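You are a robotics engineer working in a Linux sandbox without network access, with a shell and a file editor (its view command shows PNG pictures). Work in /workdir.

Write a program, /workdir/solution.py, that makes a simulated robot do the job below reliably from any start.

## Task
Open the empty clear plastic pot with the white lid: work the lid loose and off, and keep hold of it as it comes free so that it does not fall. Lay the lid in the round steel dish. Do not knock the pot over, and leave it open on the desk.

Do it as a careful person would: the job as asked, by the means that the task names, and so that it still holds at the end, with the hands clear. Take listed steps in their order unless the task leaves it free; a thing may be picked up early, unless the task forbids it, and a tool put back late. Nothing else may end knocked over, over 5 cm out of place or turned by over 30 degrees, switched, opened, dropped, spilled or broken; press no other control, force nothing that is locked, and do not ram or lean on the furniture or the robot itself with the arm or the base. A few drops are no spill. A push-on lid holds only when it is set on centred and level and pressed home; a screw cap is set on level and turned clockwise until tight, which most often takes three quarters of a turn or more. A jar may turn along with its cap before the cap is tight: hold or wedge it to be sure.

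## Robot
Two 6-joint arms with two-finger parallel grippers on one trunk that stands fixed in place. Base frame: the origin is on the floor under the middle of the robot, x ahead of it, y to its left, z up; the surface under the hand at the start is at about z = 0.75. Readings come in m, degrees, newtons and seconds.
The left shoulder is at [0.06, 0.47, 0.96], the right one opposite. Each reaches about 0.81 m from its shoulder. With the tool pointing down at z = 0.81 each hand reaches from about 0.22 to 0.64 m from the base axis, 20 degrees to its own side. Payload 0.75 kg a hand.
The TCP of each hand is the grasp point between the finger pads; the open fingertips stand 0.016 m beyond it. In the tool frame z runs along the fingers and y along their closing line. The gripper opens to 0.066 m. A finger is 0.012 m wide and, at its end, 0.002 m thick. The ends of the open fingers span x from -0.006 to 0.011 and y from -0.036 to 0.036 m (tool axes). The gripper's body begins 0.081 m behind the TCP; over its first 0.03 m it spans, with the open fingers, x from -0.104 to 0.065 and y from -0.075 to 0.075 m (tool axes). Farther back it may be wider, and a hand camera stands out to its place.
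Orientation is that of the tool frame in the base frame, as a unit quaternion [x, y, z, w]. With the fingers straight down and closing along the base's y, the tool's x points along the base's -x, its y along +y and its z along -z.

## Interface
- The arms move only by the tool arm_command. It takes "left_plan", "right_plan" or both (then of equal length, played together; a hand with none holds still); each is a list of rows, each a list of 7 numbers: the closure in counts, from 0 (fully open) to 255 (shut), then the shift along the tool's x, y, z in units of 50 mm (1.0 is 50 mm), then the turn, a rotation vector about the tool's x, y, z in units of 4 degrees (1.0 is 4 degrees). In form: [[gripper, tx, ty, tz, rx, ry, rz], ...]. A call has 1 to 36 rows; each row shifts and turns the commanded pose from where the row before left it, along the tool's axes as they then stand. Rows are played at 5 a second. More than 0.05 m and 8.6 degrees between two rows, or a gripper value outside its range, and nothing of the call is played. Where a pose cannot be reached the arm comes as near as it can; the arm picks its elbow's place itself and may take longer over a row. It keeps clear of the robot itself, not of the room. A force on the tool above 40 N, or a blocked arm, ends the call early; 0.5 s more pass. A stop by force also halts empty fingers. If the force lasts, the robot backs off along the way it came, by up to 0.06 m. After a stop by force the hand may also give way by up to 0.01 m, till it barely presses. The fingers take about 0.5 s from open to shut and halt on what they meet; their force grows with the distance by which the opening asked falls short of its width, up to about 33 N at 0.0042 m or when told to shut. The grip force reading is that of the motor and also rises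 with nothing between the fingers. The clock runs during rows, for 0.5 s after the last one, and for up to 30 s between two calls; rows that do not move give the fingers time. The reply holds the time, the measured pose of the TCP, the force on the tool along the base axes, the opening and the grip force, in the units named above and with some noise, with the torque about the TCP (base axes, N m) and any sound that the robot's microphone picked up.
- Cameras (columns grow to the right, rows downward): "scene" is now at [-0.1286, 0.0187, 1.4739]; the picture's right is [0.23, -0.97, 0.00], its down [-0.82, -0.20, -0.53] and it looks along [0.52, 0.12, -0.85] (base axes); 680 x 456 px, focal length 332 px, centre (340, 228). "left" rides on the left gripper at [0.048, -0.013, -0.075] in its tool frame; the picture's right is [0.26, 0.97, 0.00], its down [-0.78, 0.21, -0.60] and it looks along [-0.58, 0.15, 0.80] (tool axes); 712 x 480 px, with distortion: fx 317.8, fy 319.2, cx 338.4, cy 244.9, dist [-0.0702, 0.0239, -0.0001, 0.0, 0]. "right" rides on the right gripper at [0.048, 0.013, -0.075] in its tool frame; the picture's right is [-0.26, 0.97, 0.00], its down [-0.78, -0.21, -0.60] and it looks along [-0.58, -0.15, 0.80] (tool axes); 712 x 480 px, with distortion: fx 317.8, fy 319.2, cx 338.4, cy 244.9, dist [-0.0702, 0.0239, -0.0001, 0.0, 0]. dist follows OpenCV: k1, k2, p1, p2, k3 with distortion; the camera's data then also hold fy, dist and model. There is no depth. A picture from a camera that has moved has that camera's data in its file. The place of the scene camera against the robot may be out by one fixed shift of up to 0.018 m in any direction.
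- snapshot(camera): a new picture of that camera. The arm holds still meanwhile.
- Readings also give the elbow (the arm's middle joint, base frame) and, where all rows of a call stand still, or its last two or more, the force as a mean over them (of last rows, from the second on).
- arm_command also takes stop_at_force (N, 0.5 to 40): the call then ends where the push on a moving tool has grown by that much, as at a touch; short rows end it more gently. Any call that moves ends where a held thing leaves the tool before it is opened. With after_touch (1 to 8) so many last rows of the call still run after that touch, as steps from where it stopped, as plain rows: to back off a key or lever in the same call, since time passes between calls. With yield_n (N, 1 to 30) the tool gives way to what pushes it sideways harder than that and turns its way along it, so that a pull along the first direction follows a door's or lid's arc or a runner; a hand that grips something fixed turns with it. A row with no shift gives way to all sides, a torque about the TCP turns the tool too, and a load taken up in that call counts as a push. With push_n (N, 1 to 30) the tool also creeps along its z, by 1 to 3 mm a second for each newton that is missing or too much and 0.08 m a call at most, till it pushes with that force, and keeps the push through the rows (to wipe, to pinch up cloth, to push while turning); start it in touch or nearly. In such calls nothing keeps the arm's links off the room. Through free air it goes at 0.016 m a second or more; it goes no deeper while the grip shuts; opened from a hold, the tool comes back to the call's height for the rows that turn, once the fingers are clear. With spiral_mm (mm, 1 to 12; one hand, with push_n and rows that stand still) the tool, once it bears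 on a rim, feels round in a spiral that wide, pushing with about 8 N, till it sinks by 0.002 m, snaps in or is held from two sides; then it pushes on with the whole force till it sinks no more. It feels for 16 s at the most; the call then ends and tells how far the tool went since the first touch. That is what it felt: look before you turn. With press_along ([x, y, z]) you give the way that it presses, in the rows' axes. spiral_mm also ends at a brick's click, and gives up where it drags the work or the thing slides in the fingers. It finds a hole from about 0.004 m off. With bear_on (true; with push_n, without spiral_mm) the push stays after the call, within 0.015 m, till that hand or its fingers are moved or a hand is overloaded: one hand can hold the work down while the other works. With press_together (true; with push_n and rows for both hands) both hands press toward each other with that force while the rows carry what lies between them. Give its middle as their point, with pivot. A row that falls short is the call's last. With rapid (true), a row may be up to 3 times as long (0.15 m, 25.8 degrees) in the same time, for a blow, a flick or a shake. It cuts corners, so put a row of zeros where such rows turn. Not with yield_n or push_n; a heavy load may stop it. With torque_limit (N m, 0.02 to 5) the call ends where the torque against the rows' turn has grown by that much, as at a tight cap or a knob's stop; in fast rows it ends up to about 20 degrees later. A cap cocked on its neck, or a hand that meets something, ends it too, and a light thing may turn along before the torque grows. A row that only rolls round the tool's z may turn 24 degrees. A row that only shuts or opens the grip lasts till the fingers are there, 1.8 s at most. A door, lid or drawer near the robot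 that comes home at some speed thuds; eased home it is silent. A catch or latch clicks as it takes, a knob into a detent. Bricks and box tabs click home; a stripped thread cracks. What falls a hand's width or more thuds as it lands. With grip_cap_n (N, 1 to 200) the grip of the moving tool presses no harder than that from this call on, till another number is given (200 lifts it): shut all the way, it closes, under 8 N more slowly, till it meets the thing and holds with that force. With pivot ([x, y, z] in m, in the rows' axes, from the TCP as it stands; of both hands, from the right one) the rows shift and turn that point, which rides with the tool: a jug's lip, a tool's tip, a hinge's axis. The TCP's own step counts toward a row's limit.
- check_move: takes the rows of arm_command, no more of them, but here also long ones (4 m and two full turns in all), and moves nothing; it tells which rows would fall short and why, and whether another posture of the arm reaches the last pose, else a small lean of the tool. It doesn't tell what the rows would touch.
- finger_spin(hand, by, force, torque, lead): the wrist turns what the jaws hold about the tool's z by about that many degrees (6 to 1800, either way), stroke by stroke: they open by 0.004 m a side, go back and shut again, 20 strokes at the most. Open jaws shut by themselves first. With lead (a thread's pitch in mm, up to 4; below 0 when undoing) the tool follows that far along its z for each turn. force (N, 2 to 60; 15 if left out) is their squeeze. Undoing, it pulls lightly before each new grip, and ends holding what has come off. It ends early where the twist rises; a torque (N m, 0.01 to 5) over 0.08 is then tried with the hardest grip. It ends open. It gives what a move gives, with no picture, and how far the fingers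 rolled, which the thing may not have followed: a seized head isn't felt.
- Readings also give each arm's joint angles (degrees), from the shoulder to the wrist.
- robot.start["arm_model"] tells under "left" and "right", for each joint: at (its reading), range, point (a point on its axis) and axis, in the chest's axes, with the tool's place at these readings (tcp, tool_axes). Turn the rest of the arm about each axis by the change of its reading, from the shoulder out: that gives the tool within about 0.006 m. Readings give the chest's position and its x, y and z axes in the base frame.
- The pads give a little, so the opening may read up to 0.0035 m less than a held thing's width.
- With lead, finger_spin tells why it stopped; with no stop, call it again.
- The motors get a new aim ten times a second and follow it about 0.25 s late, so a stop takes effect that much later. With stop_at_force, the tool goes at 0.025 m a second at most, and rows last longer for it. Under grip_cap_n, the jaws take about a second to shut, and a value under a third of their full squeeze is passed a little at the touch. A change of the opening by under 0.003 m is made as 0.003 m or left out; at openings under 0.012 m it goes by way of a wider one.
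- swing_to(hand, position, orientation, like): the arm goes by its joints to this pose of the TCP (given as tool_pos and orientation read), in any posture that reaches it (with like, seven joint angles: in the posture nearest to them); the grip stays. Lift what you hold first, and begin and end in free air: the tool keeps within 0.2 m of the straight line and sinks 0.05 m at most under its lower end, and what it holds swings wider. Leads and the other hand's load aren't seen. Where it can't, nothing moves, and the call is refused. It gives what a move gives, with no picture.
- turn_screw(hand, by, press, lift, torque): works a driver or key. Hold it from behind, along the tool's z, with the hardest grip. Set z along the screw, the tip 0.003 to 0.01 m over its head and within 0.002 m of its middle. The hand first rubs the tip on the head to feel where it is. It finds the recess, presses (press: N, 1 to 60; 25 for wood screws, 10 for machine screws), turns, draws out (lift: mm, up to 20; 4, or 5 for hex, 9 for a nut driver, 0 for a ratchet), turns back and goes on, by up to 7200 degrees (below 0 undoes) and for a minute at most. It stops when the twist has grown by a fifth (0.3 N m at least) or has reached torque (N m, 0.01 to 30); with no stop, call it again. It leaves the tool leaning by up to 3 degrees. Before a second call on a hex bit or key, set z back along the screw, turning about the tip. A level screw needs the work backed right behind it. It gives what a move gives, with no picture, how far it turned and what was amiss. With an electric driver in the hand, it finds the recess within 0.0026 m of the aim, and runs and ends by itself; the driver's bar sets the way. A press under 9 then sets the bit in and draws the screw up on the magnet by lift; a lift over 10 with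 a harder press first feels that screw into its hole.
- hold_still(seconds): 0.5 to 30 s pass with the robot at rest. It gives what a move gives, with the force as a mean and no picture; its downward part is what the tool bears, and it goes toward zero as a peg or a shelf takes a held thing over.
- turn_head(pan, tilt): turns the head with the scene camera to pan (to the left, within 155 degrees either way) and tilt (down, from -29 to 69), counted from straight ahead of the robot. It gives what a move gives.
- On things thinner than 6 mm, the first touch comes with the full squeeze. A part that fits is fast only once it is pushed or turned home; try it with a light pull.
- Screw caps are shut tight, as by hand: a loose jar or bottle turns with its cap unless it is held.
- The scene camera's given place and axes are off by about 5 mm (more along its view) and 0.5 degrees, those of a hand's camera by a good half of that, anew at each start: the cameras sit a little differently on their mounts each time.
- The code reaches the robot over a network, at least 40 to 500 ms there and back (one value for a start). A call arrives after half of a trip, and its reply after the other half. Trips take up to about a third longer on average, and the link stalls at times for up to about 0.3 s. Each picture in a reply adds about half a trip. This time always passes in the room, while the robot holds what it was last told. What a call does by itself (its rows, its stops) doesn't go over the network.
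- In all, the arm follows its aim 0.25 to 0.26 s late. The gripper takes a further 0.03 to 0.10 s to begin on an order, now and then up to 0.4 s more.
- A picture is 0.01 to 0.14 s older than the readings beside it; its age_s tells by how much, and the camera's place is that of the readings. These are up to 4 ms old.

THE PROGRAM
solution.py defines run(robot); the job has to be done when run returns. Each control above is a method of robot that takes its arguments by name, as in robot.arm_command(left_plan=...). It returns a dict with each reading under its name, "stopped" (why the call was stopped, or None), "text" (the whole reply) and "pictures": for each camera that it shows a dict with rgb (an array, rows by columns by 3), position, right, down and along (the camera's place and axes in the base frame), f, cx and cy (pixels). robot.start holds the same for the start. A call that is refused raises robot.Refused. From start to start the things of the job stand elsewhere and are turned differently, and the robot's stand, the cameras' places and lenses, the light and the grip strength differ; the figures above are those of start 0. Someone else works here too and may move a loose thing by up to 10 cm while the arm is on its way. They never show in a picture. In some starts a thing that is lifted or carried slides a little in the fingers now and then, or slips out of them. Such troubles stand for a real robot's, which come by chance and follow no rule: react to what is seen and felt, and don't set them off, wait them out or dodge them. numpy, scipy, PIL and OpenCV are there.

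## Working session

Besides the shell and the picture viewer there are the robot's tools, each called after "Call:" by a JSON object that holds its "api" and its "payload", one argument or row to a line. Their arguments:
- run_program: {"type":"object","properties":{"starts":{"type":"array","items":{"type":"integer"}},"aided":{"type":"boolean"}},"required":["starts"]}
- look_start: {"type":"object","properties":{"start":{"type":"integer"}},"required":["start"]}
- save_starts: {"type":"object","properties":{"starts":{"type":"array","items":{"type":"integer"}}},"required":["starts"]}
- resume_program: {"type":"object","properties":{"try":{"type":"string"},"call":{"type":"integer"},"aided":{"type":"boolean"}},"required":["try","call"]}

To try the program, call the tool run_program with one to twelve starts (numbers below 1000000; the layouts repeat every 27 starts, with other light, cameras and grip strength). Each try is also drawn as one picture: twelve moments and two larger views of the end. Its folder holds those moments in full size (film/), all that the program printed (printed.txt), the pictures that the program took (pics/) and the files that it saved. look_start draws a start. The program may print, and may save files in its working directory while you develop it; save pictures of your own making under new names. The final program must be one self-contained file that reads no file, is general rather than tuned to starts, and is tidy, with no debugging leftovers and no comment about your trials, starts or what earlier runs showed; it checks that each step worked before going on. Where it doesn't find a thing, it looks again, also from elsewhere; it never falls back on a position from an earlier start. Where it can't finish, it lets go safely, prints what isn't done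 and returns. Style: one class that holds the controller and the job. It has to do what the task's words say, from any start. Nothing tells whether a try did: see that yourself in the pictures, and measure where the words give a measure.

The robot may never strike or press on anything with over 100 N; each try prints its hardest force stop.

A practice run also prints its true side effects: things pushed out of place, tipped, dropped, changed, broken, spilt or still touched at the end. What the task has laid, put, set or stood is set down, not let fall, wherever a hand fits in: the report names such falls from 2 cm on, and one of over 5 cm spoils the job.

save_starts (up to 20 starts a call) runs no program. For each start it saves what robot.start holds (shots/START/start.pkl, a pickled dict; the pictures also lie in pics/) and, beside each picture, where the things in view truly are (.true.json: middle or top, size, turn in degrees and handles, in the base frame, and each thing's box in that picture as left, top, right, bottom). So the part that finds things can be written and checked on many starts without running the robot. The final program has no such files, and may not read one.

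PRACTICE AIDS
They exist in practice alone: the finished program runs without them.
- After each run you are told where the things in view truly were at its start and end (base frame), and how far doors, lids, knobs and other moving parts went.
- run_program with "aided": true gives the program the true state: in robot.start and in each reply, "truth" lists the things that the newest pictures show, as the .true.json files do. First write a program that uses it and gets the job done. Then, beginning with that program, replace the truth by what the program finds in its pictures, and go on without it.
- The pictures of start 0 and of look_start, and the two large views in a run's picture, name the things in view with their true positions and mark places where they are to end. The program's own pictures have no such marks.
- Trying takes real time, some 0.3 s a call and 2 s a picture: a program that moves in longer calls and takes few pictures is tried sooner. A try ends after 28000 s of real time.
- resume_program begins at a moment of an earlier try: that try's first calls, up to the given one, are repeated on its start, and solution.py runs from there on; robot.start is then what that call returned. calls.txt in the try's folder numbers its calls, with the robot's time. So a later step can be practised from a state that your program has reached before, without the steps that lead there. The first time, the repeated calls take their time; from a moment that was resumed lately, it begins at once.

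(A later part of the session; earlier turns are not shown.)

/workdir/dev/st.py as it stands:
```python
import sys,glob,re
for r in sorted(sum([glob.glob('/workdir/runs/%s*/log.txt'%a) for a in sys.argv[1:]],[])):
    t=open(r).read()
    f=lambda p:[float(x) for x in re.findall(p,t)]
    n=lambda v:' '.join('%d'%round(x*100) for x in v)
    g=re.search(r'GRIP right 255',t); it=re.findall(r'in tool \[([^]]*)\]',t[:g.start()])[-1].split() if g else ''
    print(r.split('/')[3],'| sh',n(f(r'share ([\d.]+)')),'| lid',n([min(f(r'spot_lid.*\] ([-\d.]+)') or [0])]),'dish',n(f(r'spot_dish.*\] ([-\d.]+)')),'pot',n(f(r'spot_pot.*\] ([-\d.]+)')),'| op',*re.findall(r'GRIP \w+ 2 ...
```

View /workdir/runs/022_start718635/film.png

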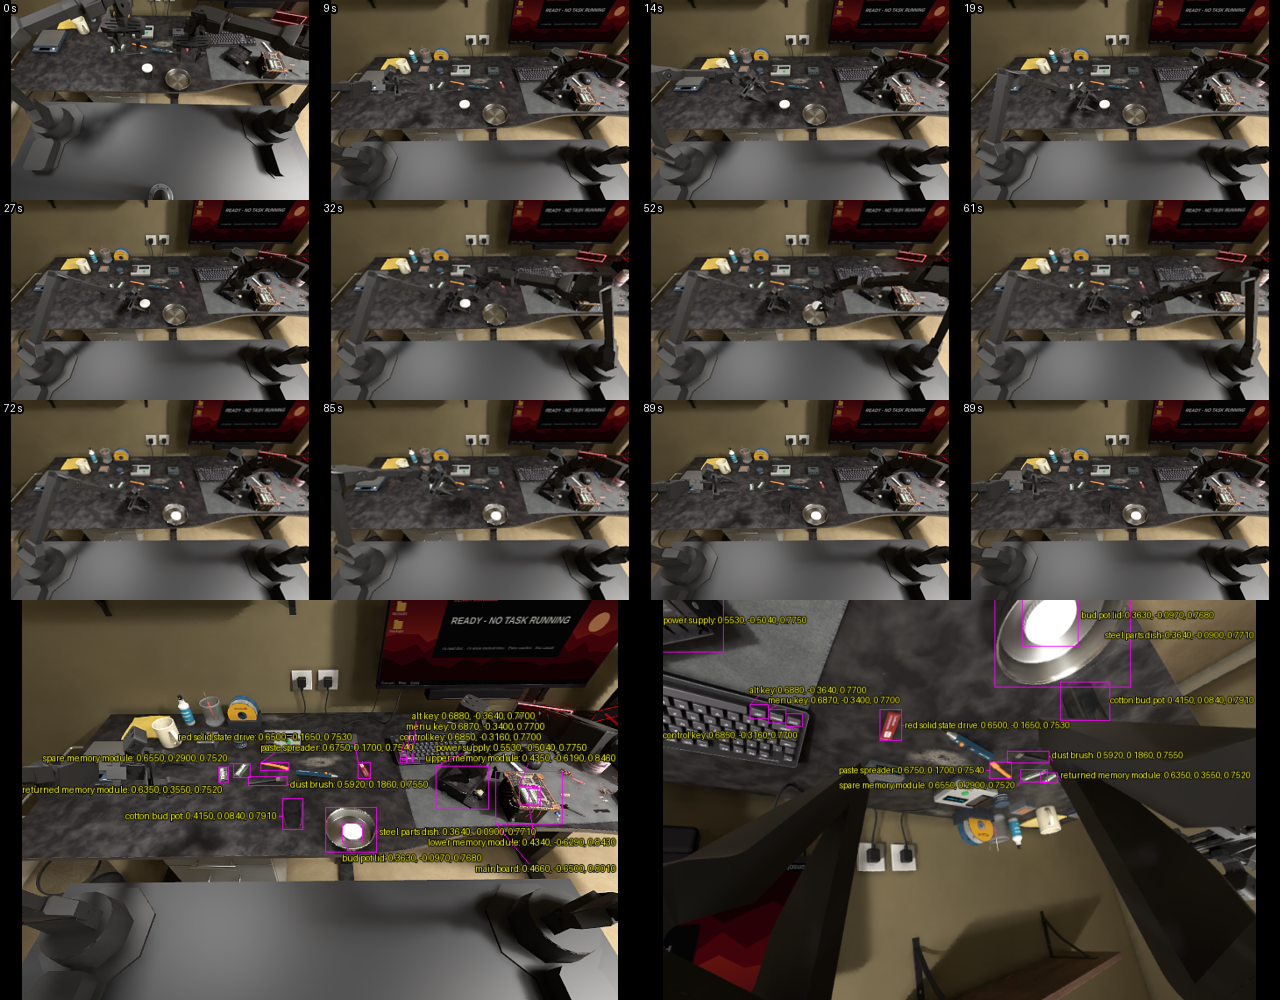

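Call:
{"api": "run_program", "payload": {
  "starts": [842415,151108,625473,443049,309998,471115,449386,159218,854330,763163,430551,354191]
}}

```text
start 842415: the program ran to its end; ended at 106 s after 66 calls; force stops 0; side effects: none; picture: runs/023_start842415/film.png
truly, at the start (base frame, m): cotton bud pot middle [0.416, 0.133, 0.791], turned -1.0 degrees; dish top [0.409, -0.114, 0.764], turned 90.0 degrees; bud pot lid middle [0.416, 0.133, 0.831], turned -1.0 degrees; steel parts dish middle [0.409, -0.114, 0.771], turned 90.0 degrees; screwdriver bit middle [0.657, -0.077, 0.759], turned to 0.0 degrees (shut 0.0, open 360.0); tighten key middle [0.665, -0.024, 0.77], slid to -0.0 (shut 0.0, open 0.002); unscrew key middle [0.669, -0.003, 0.77], slid to -0.0 (shut 0.0, open 0.002); dust brush middle [0.642, 0.186, 0.755], turned -79.0 degrees; electric screwdriver middle [0.671, 0.009, 0.759], turned -99.0 degrees; red solid state drive middle [0.7, -0.165, 0.753], turned 104.0 degrees
truly, at the end (base frame, m): cotton bud pot middle [0.421, 0.132, 0.791], turned -1.0 degrees; dish top [0.409, -0.114, 0.764], turned 90.0 degrees; bud pot lid middle [0.403, -0.114, 0.768], turned -16.0 degrees; steel parts dish middle [0.409, -0.114, 0.771], turned 90.0 degrees; returned memory module middle [0.685, 0.355, 0.752], turned -76.0 degrees; dust brush middle [0.642, 0.186, 0.755], turned -79.0 degrees; spare memory module middle [0.705, 0.29, 0.752], turned -109.0 degrees; upper memory module middle [0.485, -0.619, 0.846], turned -95.0 degrees; lower memory module middle [0.484, -0.629, 0.843], turned -95.0 degrees; paste spreader middle [0.725, 0.17, 0.754], turned -106.0 degrees; power supply middle [0.603, -0.504, 0.775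], turned -137.0 degrees; mainboard middle [0.516, -0.65, 0.801], turned -95.0 degrees
truly, parts that move: screwdriver bit turns from 0 (shut) to 360 (open) degrees: 0 at the start, 0 to 0 on the way, 0 at the end; tighten key slides from 0 (shut) to 2 (open) mm: -0 at the start, -0 to -0 on the way, -0 at the end; unscrew key slides from 0 (shut) to 2 (open) mm: -0 at the start, -0 to -0 on the way, -0 at the end; short flex cable turns from -60 (shut) to 60 (open) degrees: -0 at the start, -0 to -0 on the way, -0 at the end; aerial lead turns from -60 (shut) to 60 (open) degrees: -0.1 at the start, -0.1 to -0.1 on the way, -0.1 at the end; upper front memory clip turns from 0 (shut) to 10 (open) degrees: 0 at the start, 0 to 0 on the way, 0 at the end; lower front memory clip turns from 0 (shut) to 10 (open) degrees: 0 at the start, 0 to 0 on the way, 0 at the end; brass cooler screw turns from 0 (shut) to 1080 (open) degrees: 0 at the start, 0 to 0 on the way, 0 at the end
Done: the lid lies in the dish and the pot stands open.

start 151108: the program ran to its end; ended at 112 s after 70 calls; force stops 0; side effects: none; picture: runs/023_start151108/film.png
truly, at the start (base frame, m): cotton bud pot middle [0.433, 0.197, 0.791], turned -150.0 degrees; dish top [0.37, -0.103, 0.764], turned 85.0 degrees; steel parts dish middle [0.37, -0.103, 0.771], turned 85.0 degrees; bud pot lid middle [0.433, 0.197, 0.831], turned -150.0 degrees; screwdriver bit middle [0.607, -0.027, 0.759], turned to 0.0 degrees (shut 0.0, open 360.0); tighten key middle [0.615, 0.026, 0.77], slid to -0.0 (shut 0.0, open 0.002); unscrew key middle [0.619, 0.047, 0.77], slid to -0.0 (shut 0.0, open 0.002); electric screwdriver middle [0.621, 0.059, 0.759], turned -99.0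 degrees; red solid state drive middle [0.65, -0.115, 0.753], turned 104.0 degrees; dust brush middle [0.592, 0.236, 0.755], turned -79.0 degrees
truly, at the end (base frame, m): cotton bud pot middle [0.44, 0.196, 0.791], turned -150.0 degrees; dish top [0.37, -0.103, 0.764], turned 85.0 degrees; dust brush middle [0.592, 0.236, 0.755], turned -79.0 degrees; returned memory module middle [0.635, 0.405, 0.752], turned -76.0 degrees; spare memory module middle [0.655, 0.34, 0.752], turned -109.0 degrees; bud pot lid middle [0.378, -0.114, 0.768], turned -171.0 degrees; steel parts dish middle [0.37, -0.103, 0.771], turned 85.0 degrees; upper memory module middle [0.435, -0.569, 0.846], turned -95.0 degrees; lower memory module middle [0.434, -0.579, 0.843], turned -95.0 degrees; paste spreader middle [0.675, 0.22, 0.754], turned -106.0 degrees; power supply middle [0.553, -0.454, 0.775], turned -137.0 degrees; long flex cable middle [0.368, -0.632, 0.833], turned to 0.1 degrees (shut -60.0, open 60.0); mainboard middle [0.466, -0.6, 0.801], turned -95.0 degrees; electric screwdriver middle [0.621, 0.059, 0.759], turned -99.0 degrees; unscrew key middle [0.619, 0.047, 0.77], slid to -0.0 (shut 0.0, open 0.002); wide flex cable middle [0.394, -0.658, 0.843], turned to 0.0 degrees (shut -60.0, open 60.0)
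truly, parts that move: screwdriver bit turns from 0 (shut) to 360 (open) degrees: 0 at the start, 0 to 0 on the way, 0 at the end; tighten key slides from 0 (shut) to 2 (open) mm: -0 at the start, -0 to -0 on the way, -0 at the end; unscrew key slides from 0 (shut) to 2 (open) mm: -0 at the start, -0 to -0 on the way, -0 at the end; short flex cable turns from -60 (shut) to 60 (open) degrees: -0 at the start, -0 to -0 on the way, -0 at the end; aerial lead turns from -60 (shut) to 60 (open) degrees: -0.1 at the start, -0.1 to -0.1 on the way, -0.1 at the end; long flex cable turns from -60 (shut) to 60 (open) degrees: 0.1 at the start, 0.1 to 0.1 on the way, 0.1 at the end; wide flex cable turns from -60 (shut) to 60 (open) degrees: 0 at the start, 0 to 0 on the way, 0 at the end; menu key slides from 0 (shut) to 3 (open) mm: -0 at the start, -0 to -0 on the way, -0 at the end
Done: the lid lies in the dish and the pot stands open.

start 625473: the program ran to its end; ended at 103 s after 63 calls; force stops 0; side effects: none; picture: runs/023_start625473/film.png
truly, at the start (base frame, m): cotton bud pot middle [0.503, 0.105, 0.791], turned -50.0 degrees; dish top [0.478, -0.137, 0.764], turned -61.0 degrees; bud pot lid middle [0.503, 0.105, 0.831], turned -50.0 degrees; steel parts dish middle [0.478, -0.137, 0.771], turned -61.0 degrees; dust brush middle [0.592, 0.236, 0.755], turned -79.0 degrees; unscrew key middle [0.619, 0.047, 0.77], slid to -0.0 (shut 0.0, open 0.002); electric screwdriver middle [0.621, 0.059, 0.759], turned -99.0 degrees; tighten key middle [0.615, 0.026, 0.77], slid to -0.0 (shut 0.0, open 0.002); paste spreader middle [0.675, 0.22, 0.754], turned -106.0 degrees; spare memory module middle [0.655, 0.34, 0.752], turned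 -109.0 degrees
truly, at the end (base frame, m): cotton bud pot middle [0.506, 0.101, 0.791], turned -50.0 degrees; dish top [0.478, -0.137, 0.764], turned -61.0 degrees; short flex cable middle [0.421, -0.528, 0.84], turned to -0.0 degrees (shut -60.0, open 60.0); dust brush middle [0.592, 0.236, 0.755], turned -79.0 degrees; returned memory module middle [0.635, 0.405, 0.752], turned -76.0 degrees; spare memory module middle [0.655, 0.34, 0.752], turned -109.0 degrees; bud pot lid middle [0.48, -0.138, 0.768], turned -79.0 degrees; upper memory module middle [0.435, -0.569, 0.846], turned -95.0 degrees; steel parts dish middle [0.478, -0.137, 0.771], turned -61.0 degrees; lower memory module middle [0.434, -0.579, 0.843], turned -95.0 degrees; power supply middle [0.553, -0.454, 0.775], turned -137.0 degrees; paste spreader middle [0.675, 0.22, 0.754], turned -106.0 degrees; long flex cable middle [0.368, -0.632, 0.833], turned to 0.1 degrees (shut -60.0, open 60.0); mainboard middle [0.466, -0.6, 0.801], turned -95.0 degrees; wide flex cable middle [0.394, -0.658, 0.843], turned to 0.0 degrees (shut -60.0, open 60.0); electric screwdriver middle [0.621, 0.059, 0.759], turned -99.0 degrees
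truly, parts that move: unscrew key slides from 0 (shut) to 2 (open) mm: -0 at the start, -0 to -0 on the way, -0 at the end; tighten key slides from 0 (shut) to 2 (open) mm: -0 at the start, -0 to -0 on the way, -0 at the end; upper front memory clip turns from 0 (shut) to 10 (open) degrees: 0 at the start, 0 to 0 on the way, 0 at the end; lower front memory clip turns from 0 (shut) to 10 (open) degrees: 0 at the start, 0 to 0 on the way, 0 at the end; brass cooler screw turns from 0 (shut) to 1080 (open) degrees: 0 at the start, 0 to 0 on the way, 0 at the end; copper cooler screw turns from 0 (shut) to 1080 (open) degrees: 0 at the start, 0 to 0 on the way, 0 at the end; long flex cable turns from -60 (shut) to 60 (open) degrees: 0.1 at the start, 0.1 to 0.1 on the way, 0.1 at the end; wide flex cable turns from -60 (shut) to 60 (open) degrees: 0 at the start, 0 to 0 on the way, 0 at the end
Done: the lid lies in the dish and the pot stands open.

start 443049: the program ran to its end; ended at 104 s after 65 calls; force stops 0; side effects: none; picture: runs/023_start443049/film.png
truly, at the start (base frame, m): cotton bud pot middle [0.545, 0.143, 0.791], turned 61.0 degrees; dish top [0.529, -0.061, 0.764], turned -62.0 degrees; steel parts dish middle [0.529, -0.061, 0.771], turned -62.0 degrees; bud pot lid middle [0.545, 0.143, 0.831], turned 61.0 degrees; screwdriver bit middle [0.657, -0.027, 0.759], turned to 0.0 degrees (shut 0.0, open 360.0); tighten key middle [0.665, 0.026, 0.77], slid to -0.0 (shut 0.0, open 0.002); red solid state drive middle [0.7, -0.115, 0.753], turned 104.0 degrees; scale tare key middle [0.658, 0.798, 0.774], slid to -0.0 (shut 0.0, open 0.002); electric screwdriver middle [0.671, 0.059, 0.759], turned -99.0 degrees
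truly, at the end (base frame, m): cotton bud pot middle [0.547, 0.142, 0.791], turned 60.0 degrees; dish top [0.529, -0.061, 0.764], turned -62.0 degrees; short flex cable middle [0.471, -0.528, 0.84], turned to -0.0 degrees (shut -60.0, open 60.0); dust brush middle [0.642, 0.236, 0.755], turned -79.0 degrees; upper memory module middle [0.485, -0.569, 0.846], turned -95.0 degrees; returned memory module middle [0.685, 0.405, 0.752], turned -76.0 degrees; lower memory module middle [0.484, -0.579, 0.843], turned -95.0 degrees; spare memory module middle [0.705, 0.34, 0.752], turned -109.0 degrees; bud pot lid middle [0.531, -0.064, 0.768], turned 33.0 degrees; power supply middle [0.603, -0.454, 0.775], turned -137.0 degrees; paste spreader middle [0.725, 0.22, 0.754], turned -106.0 degrees; steel parts dish middle [0.529, -0.061, 0.771], turned -62.0 degrees; mainboard middle [0.516, -0.6, 0.801], turned -95.0 degrees; electric screwdriver middle [0.671, 0.059, 0.759], turned -99.0 degrees; unscrew key middle [0.669, 0.047, 0.77], slid to -0.0 (shut 0.0, open 0.002)
truly, parts that move: screwdriver bit turns from 0 (shut) to 360 (open) degrees: 0 at the start, 0 to 0 on the way, 0 at the end; tighten key slides from 0 (shut) to 2 (open) mm: -0 at the start, -0 to -0 on the way, -0 at the end; scale tare key slides from 0 (shut) to 2 (open) mm: -0 at the start, -0 to -0 on the way, -0 at the end; short flex cable turns from -60 (shut) to 60 (open) degrees: -0 at the start, -0 to -0 on the way, -0 at the end; aerial lead turns from -60 (shut) to 60 (open) degrees: -0.1 at the start, -0.1 to -0.1 on the way, -0.1 at the end; long flex cable turns from -60 (shut) to 60 (open) degrees: 0.1 at the start, 0.1 to 0.1 on the way, 0.1 at the end; wide flex cable turns from -60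 (shut) to 60 (open) degrees: 0 at the start, 0 to 0 on the way, 0 at the end; unscrew key slides from 0 (shut) to 2 (open) mm: -0 at the start, -0 to -0 on the way, -0 at the end
Done: the lid lies in the dish and the pot stands open.

start 309998: the program ran to its end; ended at 91 s after 59 calls; force stops 0; side effects: none; picture: runs/023_start309998/film.png
truly, at the start (base frame, m): cotton bud pot middle [0.489, -0.015, 0.791], turned 144.0 degrees; dish top [0.484, -0.164, 0.764], turned 13.0 degrees; bud pot lid middle [0.489, -0.015, 0.831], turned 144.0 degrees; steel parts dish middle [0.484, -0.164, 0.771], turned 13.0 degrees; unscrew key middle [0.619, -0.003, 0.77], slid to -0.0 (shut 0.0, open 0.002); tighten key middle [0.615, -0.024, 0.77], slid to -0.0 (shut 0.0, open 0.002); electric screwdriver middle [0.621, 0.009, 0.759], turned -99.0 degrees; dust brush middle [0.592, 0.186, 0.755], turned -79.0 degrees; red solid state drive middle [0.65, -0.165, 0.753], turned 104.0 degrees; control key middle [0.685, -0.316, 0.77], slid to -0.0 (shut 0.0, open 0.003); menu key middle [0.687, -0.34, 0.77], slid to -0.0 (shut 0.0, open 0.003); shift key middle [0.705, -0.324, 0.771], slid to -0.0 (shut 0.0, open 0.003); short flex cable middle [0.421, -0.578, 0.84], turned to -0.0 degrees (shut -60.0, open 60.0); alt key middle [0.688, -0.364, 0.77], slid to -0.0 (shut 0.0, open 0.003); power supply middle [0.553, -0.504, 0.775], turned -137.0 degrees; paste spreader middle [0.675, 0.17, 0.754], turned -106.0 degrees
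truly, at the end (base frame, m): cotton bud pot middle [0.492, -0.019, 0.791], turned 144.0 degrees; dish top [0.484, -0.164, 0.764], turned 13.0 degrees; bud pot lid middle [0.481, -0.163, 0.768], turned 144.0 degrees; steel parts dish middle [0.484, -0.164, 0.771], turned 13.0 degrees; returned memory module middle [0.635, 0.355, 0.752], turned -76.0 degrees; dust brush middle [0.592, 0.186, 0.755], turned -79.0 degrees; spare memory module middle [0.655, 0.29, 0.752], turned -109.0 degrees; upper memory module middle [0.435, -0.619, 0.846], turned -95.0 degrees; lower memory module middle [0.434, -0.629, 0.843], turned -95.0 degrees; power supply middle [0.553, -0.504, 0.775], turned -137.0 degrees; paste spreader middle [0.675, 0.17, 0.754], turned -106.0 degrees; control key middle [0.685, -0.316, 0.77], slid to -0.0 (shut 0.0, open 0.003); menu key middle [0.687, -0.34, 0.77], slid to -0.0 (shut 0.0, open 0.003); mainboard middle [0.466, -0.65, 0.801], turned -95.0 degrees; alt key middle [0.688, -0.364, 0.77], slid to -0.0 (shut 0.0, open 0.003); red solid state drive middle [0.65, -0.165, 0.753], turned 104.0 degrees
truly, parts that move: unscrew key slides from 0 (shut) to 2 (open) mm: -0 at the start, -0 to -0 on the way, -0 at the end; tighten key slides from 0 (shut) to 2 (open) mm: -0 at the start, -0 to -0 on the way, -0 at the end; control key slides from 0 (shut) to 3 (open) mm: -0 at the start, -0 to -0 on the way, -0 at the end; menu key slides from 0 (shut) to 3 (open) mm: -0 at the start, -0 to -0 on the way, -0 at the end; shift key slides from 0 (shut) to 3 (open) mm: -0 at the start, -0 to -0 on the way, -0 at the end; short flex cable turns from -60 (shut) to 60 (open) degrees: -0 at the start, -0 to -0 on the way, -0 at the end; alt key slides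 from 0 (shut) to 3 (open) mm: -0 at the start, -0 to -0 on the way, -0 at the end; aerial lead turns from -60 (shut) to 60 (open) degrees: -0.1 at the start, -0.1 to -0.1 on the way, -0.1 at the end
Done: the lid lies in the dish and the pot stands open.

start 471115: the program ran to its end; ended at 111 s after 64 calls; force stops 0; side effects: none; picture: runs/023_start471115/film.png
truly, at the start (base frame, m): cotton bud pot middle [0.361, 0.209, 0.791], turned -48.0 degrees; dish top [0.373, -0.037, 0.764], turned 33.0 degrees; bud pot lid middle [0.361, 0.209, 0.831], turned -48.0 degrees; steel parts dish middle [0.373, -0.037, 0.771], turned 33.0 degrees; screwdriver bit middle [0.557, 0.023, 0.759], turned to 0.0 degrees (shut 0.0, open 360.0); tighten key middle [0.565, 0.076, 0.77], slid to -0.0 (shut 0.0, open 0.002); unscrew key middle [0.569, 0.097, 0.77], slid to -0.0 (shut 0.0, open 0.002); electric screwdriver middle [0.571, 0.109, 0.759], turned -99.0 degrees; red solid state drive middle [0.6, -0.065, 0.753], turned 104.0 degrees; dust brush middle [0.542, 0.286, 0.755], turned -79.0 degrees; paste spreader middle [0.625, 0.27, 0.754], turned -106.0 degrees; spare memory module middle [0.605, 0.39, 0.752], turned -109.0 degrees; returned memory module middle [0.585, 0.455, 0.752], turned -76.0 degrees; control key middle [0.635, -0.216, 0.77], slid to -0.0 (shut 0.0, open 0.003); menu key middle [0.637, -0.24, 0.77], slid to -0.0 (shut 0.0, open 0.003); shift key middle [0.655, -0.224, 0.771], slid to -0.0 (shut 0.0, open 0.003)
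truly, at the end (base frame, m): cotton bud pot middle [0.364, 0.208, 0.791], turned -50.0 degrees; dish top [0.373, -0.037, 0.764], turned 33.0 degrees; dust brush middle [0.542, 0.286, 0.755], turned -79.0 degrees; upper memory module middle [0.385, -0.519, 0.846], turned -95.0 degrees; spare memory module middle [0.605, 0.39, 0.752], turned -109.0 degrees; lower memory module middle [0.384, -0.529, 0.843], turned -95.0 degrees; returned memory module middle [0.585, 0.455, 0.752], turned -76.0 degrees; paste spreader middle [0.625, 0.27, 0.754], turned -106.0 degrees; power supply middle [0.503, -0.404, 0.775], turned -137.0 degrees; mainboard middle [0.416, -0.55, 0.801], turned -95.0 degrees; long flex cable middle [0.318, -0.582, 0.833], turned to 0.1 degrees (shut -60.0, open 60.0); electric screwdriver middle [0.571, 0.109, 0.759], turned -99.0 degrees; unscrew key middle [0.569, 0.097, 0.77], slid to -0.0 (shut 0.0, open 0.002); wide flex cable middle [0.344, -0.608, 0.843], turned to 0.0 degrees (shut -60.0, open 60.0); tighten key middle [0.565, 0.076, 0.77], slid to -0.0 (shut 0.0, open 0.002); bud pot lid middle [0.378, -0.043, 0.768], turned -65.0 degrees
truly, parts that move: screwdriver bit turns from 0 (shut) to 360 (open) degrees: 0 at the start, 0 to 0 on the way, 0 at the end; tighten key slides from 0 (shut) to 2 (open) mm: -0 at the start, -0 to -0 on the way, -0 at the end; unscrew key slides from 0 (shut) to 2 (open) mm: -0 at the start, -0 to -0 on the way, -0 at the end; control key slides from 0 (shut) to 3 (open) mm: -0 at the start, -0 to -0 on the way, -0 at the end; menu key slides from 0 (shut) to 3 (open) mm: -0 at the start, -0 to -0 on the way, -0 at the end; shift key slides from 0 (shut) to 3 (open) mm: -0 at the start, -0 to -0 on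 the way, -0 at the end; short flex cable turns from -60 (shut) to 60 (open) degrees: -0 at the start, -0 to -0 on the way, -0 at the end; long flex cable turns from -60 (shut) to 60 (open) degrees: 0.1 at the start, 0.1 to 0.1 on the way, 0.1 at the end
Done: the lid lies in the dish and the pot stands open.

start 449386: the program ran to its end; ended at 89 s after 58 calls; force stops 0; side effects: none; picture: runs/023_start449386/film.png
truly, at the start (base frame, m): cotton bud pot middle [0.436, 0.052, 0.791], turned 55.0 degrees; dish top [0.458, -0.12, 0.764], turned -110.0 degrees; bud pot lid middle [0.436, 0.052, 0.831], turned 55.0 degrees; steel parts dish middle [0.458, -0.12, 0.771], turned -110.0 degrees; unscrew key middle [0.619, 0.047, 0.77], slid to -0.0 (shut 0.0, open 0.002); dust brush middle [0.592, 0.236, 0.755], turned -79.0 degrees; tighten key middle [0.615, 0.026, 0.77], slid to -0.0 (shut 0.0, open 0.002); electric screwdriver middle [0.621, 0.059, 0.759], turned -99.0 degrees; screwdriver bit middle [0.607, -0.027, 0.759], turned to 0.0 degrees (shut 0.0, open 360.0); paste spreader middle [0.675, 0.22, 0.754], turned -106.0 degrees; aerial lead middle [0.406, -0.53, 0.83], turned to -0.1 degrees (shut -60.0, open 60.0)
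truly, at the end (base frame, m): cotton bud pot middle [0.441, 0.047, 0.791], turned 56.0 degrees; dish top [0.458, -0.12, 0.764], turned -110.0 degrees; dust brush middle [0.592, 0.236, 0.755], turned -79.0 degrees; upper memory module middle [0.435, -0.569, 0.846], turned -95.0 degrees; bud pot lid middle [0.455, -0.122, 0.768], turned 53.0 degrees; returned memory module middle [0.635, 0.405, 0.752], turned -76.0 degrees; spare memory module middle [0.655, 0.34, 0.752], turned -109.0 degrees; steel parts dish middle [0.458, -0.12, 0.771], turned -110.0 degrees; lower memory module middle [0.434, -0.579, 0.843], turned -95.0 degrees; power supply middle [0.553, -0.454, 0.775], turned -137.0 degrees; paste spreader middle [0.675, 0.22, 0.754], turned -106.0 degrees; mainboard middle [0.466, -0.6, 0.801], turned -95.0 degrees; wide flex cable middle [0.394, -0.658, 0.843], turned to 0.0 degrees (shut -60.0, open 60.0); electric screwdriver middle [0.621, 0.059, 0.759], turned -99.0 degrees; menu key middle [0.687, -0.29, 0.77], slid to -0.0 (shut 0.0, open 0.003); control key middle [0.685, -0.266, 0.77], slid to -0.0 (shut 0.0, open 0.003)
truly, parts that move: unscrew key slides from 0 (shut) to 2 (open) mm: -0 at the start, -0 to -0 on the way, -0 at the end; tighten key slides from 0 (shut) to 2 (open) mm: -0 at the start, -0 to -0 on the way, -0 at the end; screwdriver bit turns from 0 (shut) to 360 (open) degrees: 0 at the start, 0 to 0 on the way, 0 at the end; aerial lead turns from -60 (shut) to 60 (open) degrees: -0.1 at the start, -0.1 to -0.1 on the way, -0.1 at the end; upper front memory clip turns from 0 (shut) to 10 (open) degrees: 0 at the start, 0 to 0 on the way, 0 at the end; lower front memory clip turns from 0 (shut) to 10 (open) degrees: 0 at the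 start, 0 to 0 on the way, 0 at the end; brass cooler screw turns from 0 (shut) to 1080 (open) degrees: 0 at the start, 0 to 0 on the way, 0 at the end; copper cooler screw turns from 0 (shut) to 1080 (open) degrees: 0 at the start, 0 to 0 on the way, 0 at the end
Done: the lid lies in the dish and the pot stands open.

start 159218: the program ran to its end; ended at 103 s after 70 calls; force stops 0; side effects: none; picture: runs/023_start159218/film.png
truly, at the start (base frame, m): cotton bud pot middle [0.495, 0.091, 0.791], turned -91.0 degrees; dish top [0.394, -0.082, 0.764], turned 41.0 degrees; steel parts dish middle [0.394, -0.082, 0.771], turned 41.0 degrees; bud pot lid middle [0.495, 0.091, 0.831], turned -91.0 degrees
truly, at the end (base frame, m): cotton bud pot middle [0.497, 0.089, 0.791], turned -91.0 degrees; dish top [0.394, -0.082, 0.764], turned 41.0 degrees; upper memory module middle [0.435, -0.519, 0.846], turned -95.0 degrees; dust brush middle [0.592, 0.286, 0.755], turned -79.0 degrees; lower memory module middle [0.434, -0.529, 0.843], turned -95.0 degrees; spare memory module middle [0.655, 0.39, 0.752], turned -109.0 degrees; returned memory module middle [0.635, 0.455, 0.752], turned -76.0 degrees; power supply middle [0.553, -0.404, 0.775], turned -137.0 degrees; bud pot lid middle [0.388, -0.079, 0.768], turned -103.0 degrees; mainboard middle [0.466, -0.55, 0.801], turned -95.0 degrees; steel parts dish middle [0.394, -0.082, 0.771], turned 41.0 degrees; paste spreader middle [0.675, 0.27, 0.754], turned -106.0 degrees; wide flex cable middle [0.394, -0.608, 0.843], turned to 0.0 degrees (shut -60.0, open 60.0); electric screwdriver middle [0.621, 0.109, 0.759], turned -99.0 degrees; unscrew key middle [0.619, 0.097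, 0.77], slid to -0.0 (shut 0.0, open 0.002); tighten key middle [0.615, 0.076, 0.77], slid to -0.0 (shut 0.0, open 0.002)
truly, parts that move: lower front memory clip turns from 0 (shut) to 10 (open) degrees: 0 at the start, 0 to 0 on the way, 0 at the end; long flex cable turns from -60 (shut) to 60 (open) degrees: 0.1 at the start, 0.1 to 0.1 on the way, 0.1 at the end; wide flex cable turns from -60 (shut) to 60 (open) degrees: 0 at the start, 0 to 0 on the way, 0 at the end; alt key slides from 0 (shut) to 3 (open) mm: -0 at the start, -0 to -0 on the way, -0 at the end; menu key slides from 0 (shut) to 3 (open) mm: -0 at the start, -0 to -0 on the way, -0 at the end; space key slides from 0 (shut) to 3 (open) mm: -0 at the start, -0 to -0 on the way, -0 at the end; control key slides from 0 (shut) to 3 (open) mm: -0 at the start, -0 to -0 on the way, -0 at the end; x key slides from 0 (shut) to 3 (open) mm: -0 at the start, -0 to -0 on the way, -0 at the end
Done: the lid lies in the dish and the pot stands open.

start 854330: the program ran to its end; ended at 105 s after 65 calls; force stops 0; side effects: none; picture: runs/023_start854330/film.png
truly, at the start (base frame, m): cotton bud pot middle [0.522, 0.036, 0.791], turned 164.0 degrees; dish top [0.439, -0.141, 0.764], turned 178.0 degrees; steel parts dish middle [0.439, -0.141, 0.771], turned 178.0 degrees; bud pot lid middle [0.522, 0.036, 0.831], turned 164.0 degrees; red solid state drive middle [0.65, -0.115, 0.753], turned 104.0 degrees; short flex cable middle [0.421, -0.528, 0.84], turned to -0.0 degrees (shut -60.0, open 60.0); aerial lead middle [0.406, -0.53, 0.83], turned to -0.1 degrees (shut -60.0, open 60.0); dust brush middle [0.592, 0.236, 0.755], turned -79.0 degrees; unscrew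 key middle [0.619, 0.047, 0.77], slid to -0.0 (shut 0.0, open 0.002); control key middle [0.685, -0.266, 0.77], slid to -0.0 (shut 0.0, open 0.003); power supply middle [0.553, -0.454, 0.775], turned -137.0 degrees; electric screwdriver middle [0.621, 0.059, 0.759], turned -99.0 degrees; menu key middle [0.687, -0.29, 0.77], slid to -0.0 (shut 0.0, open 0.003); alt key middle [0.688, -0.314, 0.77], slid to -0.0 (shut 0.0, open 0.003); shift key middle [0.705, -0.274, 0.771], slid to -0.0 (shut 0.0, open 0.003); upper front memory clip middle [0.399, -0.569, 0.846], turned to 0.0 degrees (shut 0.0, open 10.0)
truly, at the end (base frame, m): cotton bud pot middle [0.523, 0.033, 0.791], turned 164.0 degrees; dish top [0.439, -0.141, 0.764], turned 178.0 degrees; dust brush middle [0.592, 0.236, 0.755], turned -79.0 degrees; bud pot lid middle [0.439, -0.149, 0.768], turned 143.0 degrees; returned memory module middle [0.635, 0.405, 0.752], turned -76.0 degrees; steel parts dish middle [0.439, -0.141, 0.771], turned 178.0 degrees; spare memory module middle [0.655, 0.34, 0.752], turned -109.0 degrees; upper memory module middle [0.435, -0.569, 0.846], turned -95.0 degrees; lower memory module middle [0.434, -0.579, 0.843], turned -95.0 degrees; power supply middle [0.553, -0.454, 0.775], turned -137.0 degrees; paste spreader middle [0.675, 0.22, 0.754], turned -106.0 degrees; long flex cable middle [0.368, -0.632, 0.833], turned to 0.1 degrees (shut -60.0, open 60.0); mainboard middle [0.466, -0.6, 0.801], turned -95.0 degrees; wide flex cable middle [0.394, -0.658, 0.843], turned to 0.0 degrees (shut -60.0, open 60.0); electric screwdriver middle [0.621, 0.059, 0.759], turned -99.0 degrees; unscrew key middle [0.619, 0.047, 0.77], slid to -0.0 (shut 0.0, open 0.002)
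truly, parts that move: short flex cable turns from -60 (shut) to 60 (open) degrees: -0 at the start, -0 to -0 on the way, -0 at the end; aerial lead turns from -60 (shut) to 60 (open) degrees: -0.1 at the start, -0.1 to -0.1 on the way, -0.1 at the end; unscrew key slides from 0 (shut) to 2 (open) mm: -0 at the start, -0 to -0 on the way, -0 at the end; control key slides from 0 (shut) to 3 (open) mm: -0 at the start, -0 to -0 on the way, -0 at the end; menu key slides from 0 (shut) to 3 (open) mm: -0 at the start, -0 to -0 on the way, -0 at the end; alt key slides from 0 (shut) to 3 (open) mm: -0 at the start, -0 to -0 on the way, -0 at the end; shift key slides from 0 (shut) to 3 (open) mm: -0 at the start, -0 to -0 on the way, -0 at the end; upper front memory clip turns from 0 (shut) to 10 (open) degrees: 0 at the start, 0 to 0 on the way, 0 at the end
Done: the lid lies in the dish and the pot stands open.

start 763163: the program ran to its end; ended at 99 s after 64 calls; force stops 0; side effects: none; picture: runs/023_start763163/film.png
truly, at the start (base frame, m): cotton bud pot middle [0.331, 0.176, 0.791], turned 127.0 degrees; dish top [0.434, -0.045, 0.764], turned 86.0 degrees; bud pot lid middle [0.331, 0.176, 0.831], turned 127.0 degrees; steel parts dish middle [0.434, -0.045, 0.771], turned 86.0 degrees; screwdriver bit middle [0.557, -0.027, 0.759], turned to 0.0 degrees (shut 0.0, open 360.0); tighten key middle [0.565, 0.026, 0.77], slid to -0.0 (shut 0.0, open 0.002); unscrew key middle [0.569, 0.047, 0.77], slid to -0.0 (shut 0.0, open 0.002); dust brush middle [0.542, 0.236, 0.755], turned -79.0 degrees; electric screwdriver middle [0.571, 0.059, 0.759], turned -99.0 degrees; red solid state drive middle [0.6, -0.115, 0.753], turned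 104.0 degrees
truly, at the end (base frame, m): cotton bud pot middle [0.337, 0.174, 0.791], turned 129.0 degrees; dish top [0.434, -0.045, 0.764], turned 86.0 degrees; dust brush middle [0.542, 0.236, 0.755], turned -79.0 degrees; returned memory module middle [0.585, 0.405, 0.752], turned -76.0 degrees; spare memory module middle [0.605, 0.34, 0.752], turned -109.0 degrees; upper memory module middle [0.385, -0.569, 0.846], turned -95.0 degrees; paste spreader middle [0.625, 0.22, 0.754], turned -106.0 degrees; lower memory module middle [0.384, -0.579, 0.843], turned -95.0 degrees; power supply middle [0.503, -0.454, 0.775], turned -137.0 degrees; electric screwdriver middle [0.571, 0.059, 0.759], turned -99.0 degrees; bud pot lid middle [0.439, -0.049, 0.768], turned 120.0 degrees; mainboard middle [0.416, -0.6, 0.801], turned -95.0 degrees; unscrew key middle [0.569, 0.047, 0.77], slid to -0.0 (shut 0.0, open 0.002); steel parts dish middle [0.434, -0.045, 0.771], turned 86.0 degrees; menu key middle [0.637, -0.29, 0.77], slid to -0.0 (shut 0.0, open 0.003); control key middle [0.635, -0.266, 0.77], slid to -0.0 (shut 0.0, open 0.003)
truly, parts that move: screwdriver bit turns from 0 (shut) to 360 (open) degrees: 0 at the start, 0 to 0 on the way, 0 at the end; tighten key slides from 0 (shut) to 2 (open) mm: -0 at the start, -0 to -0 on the way, -0 at the end; unscrew key slides from 0 (shut) to 2 (open) mm: -0 at the start, -0 to -0 on the way, -0 at the end; menu key slides from 0 (shut) to 3 (open) mm: -0 at the start, -0 to -0 on the way, -0 at the end; control key slides from 0 (shut) to 3 (open) mm: -0 at the start, -0 to -0 on the way, -0 at the end; alt key slides from 0 (shut) to 3 (open) mm: -0 at the start, -0 to -0 on the way, -0 at the end; space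 key slides from 0 (shut) to 3 (open) mm: -0 at the start, -0 to -0 on the way, -0 at the end; shift key slides from 0 (shut) to 3 (open) mm: -0 at the start, -0 to -0 on the way, -0 at the end
Done: the lid lies in the dish and the pot stands open.

start 430551: the program ran to its end; ended at 125 s after 65 calls; force stops 0; side effects: none; picture: runs/023_start430551/film.png
truly, at the start (base frame, m): cotton bud pot middle [0.521, 0.23, 0.791], turned -113.0 degrees; dish top [0.539, -0.044, 0.764], turned 102.0 degrees; bud pot lid middle [0.521, 0.23, 0.831], turned -113.0 degrees; steel parts dish middle [0.539, -0.044, 0.771], turned 102.0 degrees; screwdriver bit middle [0.657, 0.023, 0.759], turned to 0.0 degrees (shut 0.0, open 360.0); tighten key middle [0.665, 0.076, 0.77], slid to -0.0 (shut 0.0, open 0.002); unscrew key middle [0.669, 0.097, 0.77], slid to -0.0 (shut 0.0, open 0.002); red solid state drive middle [0.7, -0.065, 0.753], turned 104.0 degrees; dust brush middle [0.642, 0.286, 0.755], turned -79.0 degrees; electric screwdriver middle [0.671, 0.109, 0.759], turned -99.0 degrees
truly, at the end (base frame, m): cotton bud pot middle [0.526, 0.231, 0.791], turned -113.0 degrees; dish top [0.539, -0.044, 0.764], turned 102.0 degrees; short flex cable middle [0.471, -0.478, 0.84], turned to -0.0 degrees (shut -60.0, open 60.0); upper memory module middle [0.485, -0.519, 0.846], turned -95.0 degrees; lower memory module middle [0.484, -0.529, 0.843], turned -95.0 degrees; dust brush middle [0.642, 0.286, 0.755], turned -79.0 degrees; returned memory module middle [0.685, 0.455, 0.752], turned -76.0 degrees; spare memory module middle [0.705, 0.39, 0.752], turned -109.0 degrees; mainboard middle [0.516, -0.55, 0.801], turned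 -95.0 degrees; power supply middle [0.603, -0.404, 0.775], turned -137.0 degrees; paste spreader middle [0.725, 0.27, 0.754], turned -106.0 degrees; electric screwdriver middle [0.671, 0.109, 0.759], turned -99.0 degrees; bud pot lid middle [0.538, -0.053, 0.768], turned -155.0 degrees; unscrew key middle [0.669, 0.097, 0.77], slid to -0.0 (shut 0.0, open 0.002); steel parts dish middle [0.539, -0.044, 0.771], turned 102.0 degrees; tighten key middle [0.665, 0.076, 0.77], slid to -0.0 (shut 0.0, open 0.002)
truly, parts that move: screwdriver bit turns from 0 (shut) to 360 (open) degrees: 0 at the start, 0 to 0 on the way, 0 at the end; tighten key slides from 0 (shut) to 2 (open) mm: -0 at the start, -0 to -0 on the way, -0 at the end; unscrew key slides from 0 (shut) to 2 (open) mm: -0 at the start, -0 to -0 on the way, -0 at the end; test key slides from 0 (shut) to 2 (open) mm: -0 at the start, -0 to -0 on the way, -0 at the end; short flex cable turns from -60 (shut) to 60 (open) degrees: -0 at the start, -0 to -0 on the way, -0 at the end; wide flex cable turns from -60 (shut) to 60 (open) degrees: 0 at the start, 0 to 0 on the way, 0 at the end; control key slides from 0 (shut) to 3 (open) mm: -0 at the start, -0 to -0 on the way, -0 at the end; menu key slides from 0 (shut) to 3 (open) mm: -0 at the start, -0 to -0 on the way, -0 at the end
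Done: the lid lies in the dish and the pot stands open.

start 354191: the program ran to its end; ended at 108 s after 65 calls; force stops 0; side effects: none; picture: runs/023_start354191/film.png
truly, at the start (base frame, m): cotton bud pot middle [0.429, 0.119, 0.791], turned 85.0 degrees; dish top [0.487, -0.103, 0.764], turned -159.0 degrees; steel parts dish middle [0.487, -0.103, 0.771], turned -159.0 degrees; bud pot lid middle [0.429, 0.119, 0.831], turned 85.0 degrees; screwdriver bit middle [0.607, -0.077, 0.759], turned to 0.0 degrees (shut 0.0, open 360.0); tighten key middle [0.615, -0.024, 0.77], slid to -0.0 (shut 0.0, open 0.002); unscrew key middle [0.619, -0.003, 0.77], slid to -0.0 (shut 0.0, open 0.002); electric screwdriver middle [0.621, 0.009, 0.759], turned -99.0 degrees; red solid state drive middle [0.65, -0.165, 0.753], turned 104.0 degrees
truly, at the end (base frame, m): cotton bud pot middle [0.431, 0.114, 0.791], turned 85.0 degrees; dish top [0.487, -0.103, 0.764], turned -159.0 degrees; returned memory module middle [0.635, 0.355, 0.752], turned -76.0 degrees; spare memory module middle [0.655, 0.29, 0.752], turned -109.0 degrees; dust brush middle [0.592, 0.186, 0.755], turned -79.0 degrees; bud pot lid middle [0.489, -0.11, 0.768], turned 66.0 degrees; steel parts dish middle [0.487, -0.103, 0.771], turned -159.0 degrees; upper memory module middle [0.435, -0.619, 0.846], turned -95.0 degrees; paste spreader middle [0.675, 0.17, 0.754], turned -106.0 degrees; lower memory module middle [0.434, -0.629, 0.843], turned -95.0 degrees; power supply middle [0.553, -0.504, 0.775], turned -137.0 degrees; control key middle [0.685, -0.316, 0.77], slid to -0.0 (shut 0.0, open 0.003); menu key middle [0.687, -0.34, 0.77], slid to -0.0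 (shut 0.0, open 0.003); red solid state drive middle [0.65, -0.165, 0.753], turned 104.0 degrees; alt key middle [0.688, -0.364, 0.77], slid to -0.0 (shut 0.0, open 0.003); mainboard middle [0.466, -0.65, 0.801], turned -95.0 degrees
truly, parts that move: screwdriver bit turns from 0 (shut) to 360 (open) degrees: 0 at the start, 0 to 0 on the way, 0 at the end; tighten key slides from 0 (shut) to 2 (open) mm: -0 at the start, -0 to -0 on the way, -0 at the end; unscrew key slides from 0 (shut) to 2 (open) mm: -0 at the start, -0 to -0 on the way, -0 at the end; short flex cable turns from -60 (shut) to 60 (open) degrees: -0 at the start, -0 to -0 on the way, -0 at the end; aerial lead turns from -60 (shut) to 60 (open) degrees: -0.1 at the start, -0.1 to -0.1 on the way, -0.1 at the end; control key slides from 0 (shut) to 3 (open) mm: -0 at the start, -0 to -0 on the way, -0 at the end; menu key slides from 0 (shut) to 3 (open) mm: -0 at the start, -0 to -0 on the way, -0 at the end; alt key slides from 0 (shut) to 3 (open) mm: -0 at the start, -0 to -0 on the way, -0 at the end
Done: the lid lies in the dish and the pot stands open.
```

```bash
cd /workdir && python3 dev/st.py 023; grep -l Setback runs/02[23]*/printed.txt; sed -n 1,200p dev/debug.py | head -80; cat dev/bf.py; ls dev
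```

```text
023_start151108 | sh 79 64 66 58 54 53 86 80 65 | lid 67 dish 74 74 49 69 pot 86 | op 516 606 seat -0.6 -1.6 10.7 | tilt -1 snd 'pop'
023_start159218 | sh 85 69 67 65 83 76 72 64 | lid 67 dish 68 70 49 67 pot 75 | op 539 607 seat 3.3 -0.8 10.3 | tilt -1 snd 'pop'
023_start309998 | sh 86 70 65 61 72 74 73 64 | lid 64 dish 65 65 45 65 pot 70 | op 538 608 seat 2.7 -1.8 7. | tilt -1 snd 'pop'
023_start354191 | sh 83 67 60 59 74 81 77 64 | lid 69 dish 67 66 46 66 pot 88 | op 538 607 seat 4.4 -1.6 5.9 | tilt -1 snd 'pop'
023_start430551 | sh 76 65 69 58 87 85 81 64 | lid 65 dish 51 51 38 54 pot 91 | op 539 601 seat 4.6 -0.8 7.2 | tilt -1 snd 'pop'
023_start443049 | sh 77 63 66 57 74 80 76 59 58 | lid 67 dish 57 57 43 58 pot 90 | op 534 597 seat 3.9 1.2 6.8 | tilt -1 snd 'pop'
023_start449386 | sh 87 71 61 66 84 80 71 60 | lid 67 dish 61 61 48 61 pot 88 | op 538 602 seat 4.6 0.5 8.3 | tilt -1 snd 'pop'
023_start471115 | sh 83 67 66 56 91 89 81 69 | lid 69 dish 70 70 44 66 pot 93 | op 528 603 seat 2.3 -1.6 6.7 | tilt -1 snd 'pop'
023_start625473 | sh 81 66 64 53 73 71 71 62 | lid 67 dish 60 62 47 62 pot 87 | op 535 597 seat 4.3 1.2 7.8 | tilt -1 snd 'pop'
023_start763163 | sh 78 53 60 65 60 89 83 82 67 | lid 63 dish 68 67 52 64 pot 92 | op 518 607 seat 4.7 -0.1 7.4 | tilt -1 snd 'pop'
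023_start842415 | sh 79 63 60 53 71 69 72 64 | lid 66 dish 58 59 40 65 pot 86 | op 523 603 seat 4.3 0. 7.4 | tilt -1 snd 'pop'
023_start854330 | sh 83 69 67 65 74 75 72 64 | lid 64 dish 72 71 50 70 pot 93 | op 538 607 seat 3.2 -0.7 6.3 | tilt -1 snd 'pop'


# ======== debug wrapper
import pickle as _pk, time as _tm, traceback as _tb
np.set_printoptions(precision=4, suppress=True, linewidth=250)
_log = []
def _L(*a): _log.append(' '.join(str(x) for x in a))
def _wrap(name, after, cls=True):
    f = getattr(PotOpener, name) if cls else globals()[name]
    def g(*a, **k):
        r = f(*a, **k); after(r, *a, **k); return r
    if cls: setattr(PotOpener, name, g)
    else: globals()[name] = g
def _tr(s):
    return ' '.join('%s%s t%s' % (t['name'].split()[-1], t['centre'], t['tilt']) for t in s.state.get('truth', []) if 'bud' in t['name'] or 'steel' in t['name'])
def _mv(r, s, h, p, R, *a, **k):
    S = s.state
    _L('#%d' % s.robot.n, S['clock'], 'move', h, np.array(S[h+'_tool_pos']), 'miss', (r*1000).round(1), 'lag', (s.joints(h, *s.pose(h)) - s.joints(h, *s.aim[h]))[:3].round(2), 'b%.0f' % S[h+'_joint angles'][5], 'F', np.round(S[h+'_contact_force']), 'op', S['left_opening'], S['right_opening'], _tr(s))
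_wrap('move', _mv)
_wrap('grip', lambda r, s, h, c: _L('#%d' % s.robot.n, s.state['clock'], 'GRIP', h, c, s.state[h+'_tool_pos'], s.state[h+'_opening'], s.state[h+'_grip_force'], _tr(s)))
_cams = {}; _S = []
def _lk(r, s, n):
    _S[:] = [s, n]
    _cams[s.robot.n] = dict(r, name=n, pose=s.pose(n) if n in SIDE else None, pose_right=s.pose('right'), pose_left=s.pose('left'))
    _L('#%d' % s.robot.n, 'look', n, (s.mount_shift[n]*1000).round(1) if n in SIDE else '')
_wrap('look', _lk)
def _fl(r, cam, c, up, doubt):
    s, n = _S; p, R = s.pose(n if n in SIDE else 'right')
    _cams[s.robot.n].setdefault('fit', []).append((c, up, r))
    _L('    fit', r[0], 'up', np.degrees(r[1][:2]).round(1), 'share %.2f' % r[2], 'in tool', (R.T @ (r[0]-p)*1000).round(1))
_wrap("locate_lid", _fl, False)
_wrap("locate_pot", lambda r, *a: _L("    pot", r[0], "%.2f" % r[1]), False)
_wrap('search_lid', lambda r, cam, *a: _cams[_S[0].robot.n].setdefault('search', []).append(a), False)
_wrap('spot_lid', lambda r, *a, **k: _L('    spot_lid', r[0], '%.2f' % r[1]), False)
def _sd(r, cam, places, *a, **k):
    _cams[_S[0].robot.n].setdefault('dish', []).append((places.mean(0), a[:1], r)); _L('    spot_dish', r[0], '%.2f' % r[1])
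_wrap('spot_dish', _sd, False)
_wrap('spot_pot', lambda r, *a, **k: _L('    spot_pot', r[0], '%.2f' % r[1]), False)
SPOT.update(lid=spot_lid, dish=spot_dish, pot=spot_pot)
_wrap('plan_fetch', lambda r, *a, **k: _L('    fetch', *r), False)
_wrap('plan_opening', lambda r, *a, **k: _L('    plan', *r), False)
class _R:
    def __init__(s, r): s.r = r; s.n = 0; s.start = r.start; s.Refused = r.Refused
    def __getattr__(s, k):
        def f(**kw):
            s.n += 1
            try: o = getattr(s.r, k)(**kw)
            except s.r.Refused as e: _L('#%d' % s.n, 'REFUSED', k, e); print('REFUSED', k, e); raise
            snd = [v for q, v in o.items() if 'sound' in q or 'hear' in q]
            if snd: _L('#%d' % s.n, 'SOUND', snd)
            if o.get('stopped'): _L('#%d' % s.n, 'STOPPED', o['stopped']); print('#%d' % s.n, 'STOPPED', o['stopped'])
            return o
        return f
_RE = RuntimeError
class RuntimeError(_RE):
    def __init__(s, m): super().__init__(m); _L('TROUBLE', m)
def run(robot):
    try: PotOpener(_R(robot)).run()
    except Exception: print(_tb.format_exc()[-600:])
    finally:
        open('log.txt', 'w').write('\n'.join(_log) + '\n'); _pk.dump(_cams, open('cams.pkl', 'wb'))
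# bf.py "{layout:(kind,arg),...}"  -> solution.py with faults
import sys,json,os
os.chdir('/workdir'); F={}
for k,v in eval(sys.argv[1]).items():
    x=[t for t in json.load(open(f'shots/{k%27}/pics/000_scene.true.json'))['things'] if 'bud' in t['name']][0]['centre'][0]
    assert round(x*1000) not in F; F[round(x*1000)]=v
open('solution.py','w').write(open('dev/main.py').read()+open('dev/debug.py').read()+'\nFAULTS=%r\n'%F+open('dev/faults.py').read())
b.sh
bf.py
ctl.py
debug.py
e1.py
e2.py
e3.py
e4.py
e5.py
ed.py
faults.py
lat.py
lg.sh
lib.py
main.py
main_v1.py
main_v2.py
main_v3.py
main_v4.py
mkset.py
mont.py
nom.pkl
ov.py
sheet.py
st.py
tfalse.py
tfit.py
tpot.py
tpot2.py
twide.py
vis.py
worst.py
```

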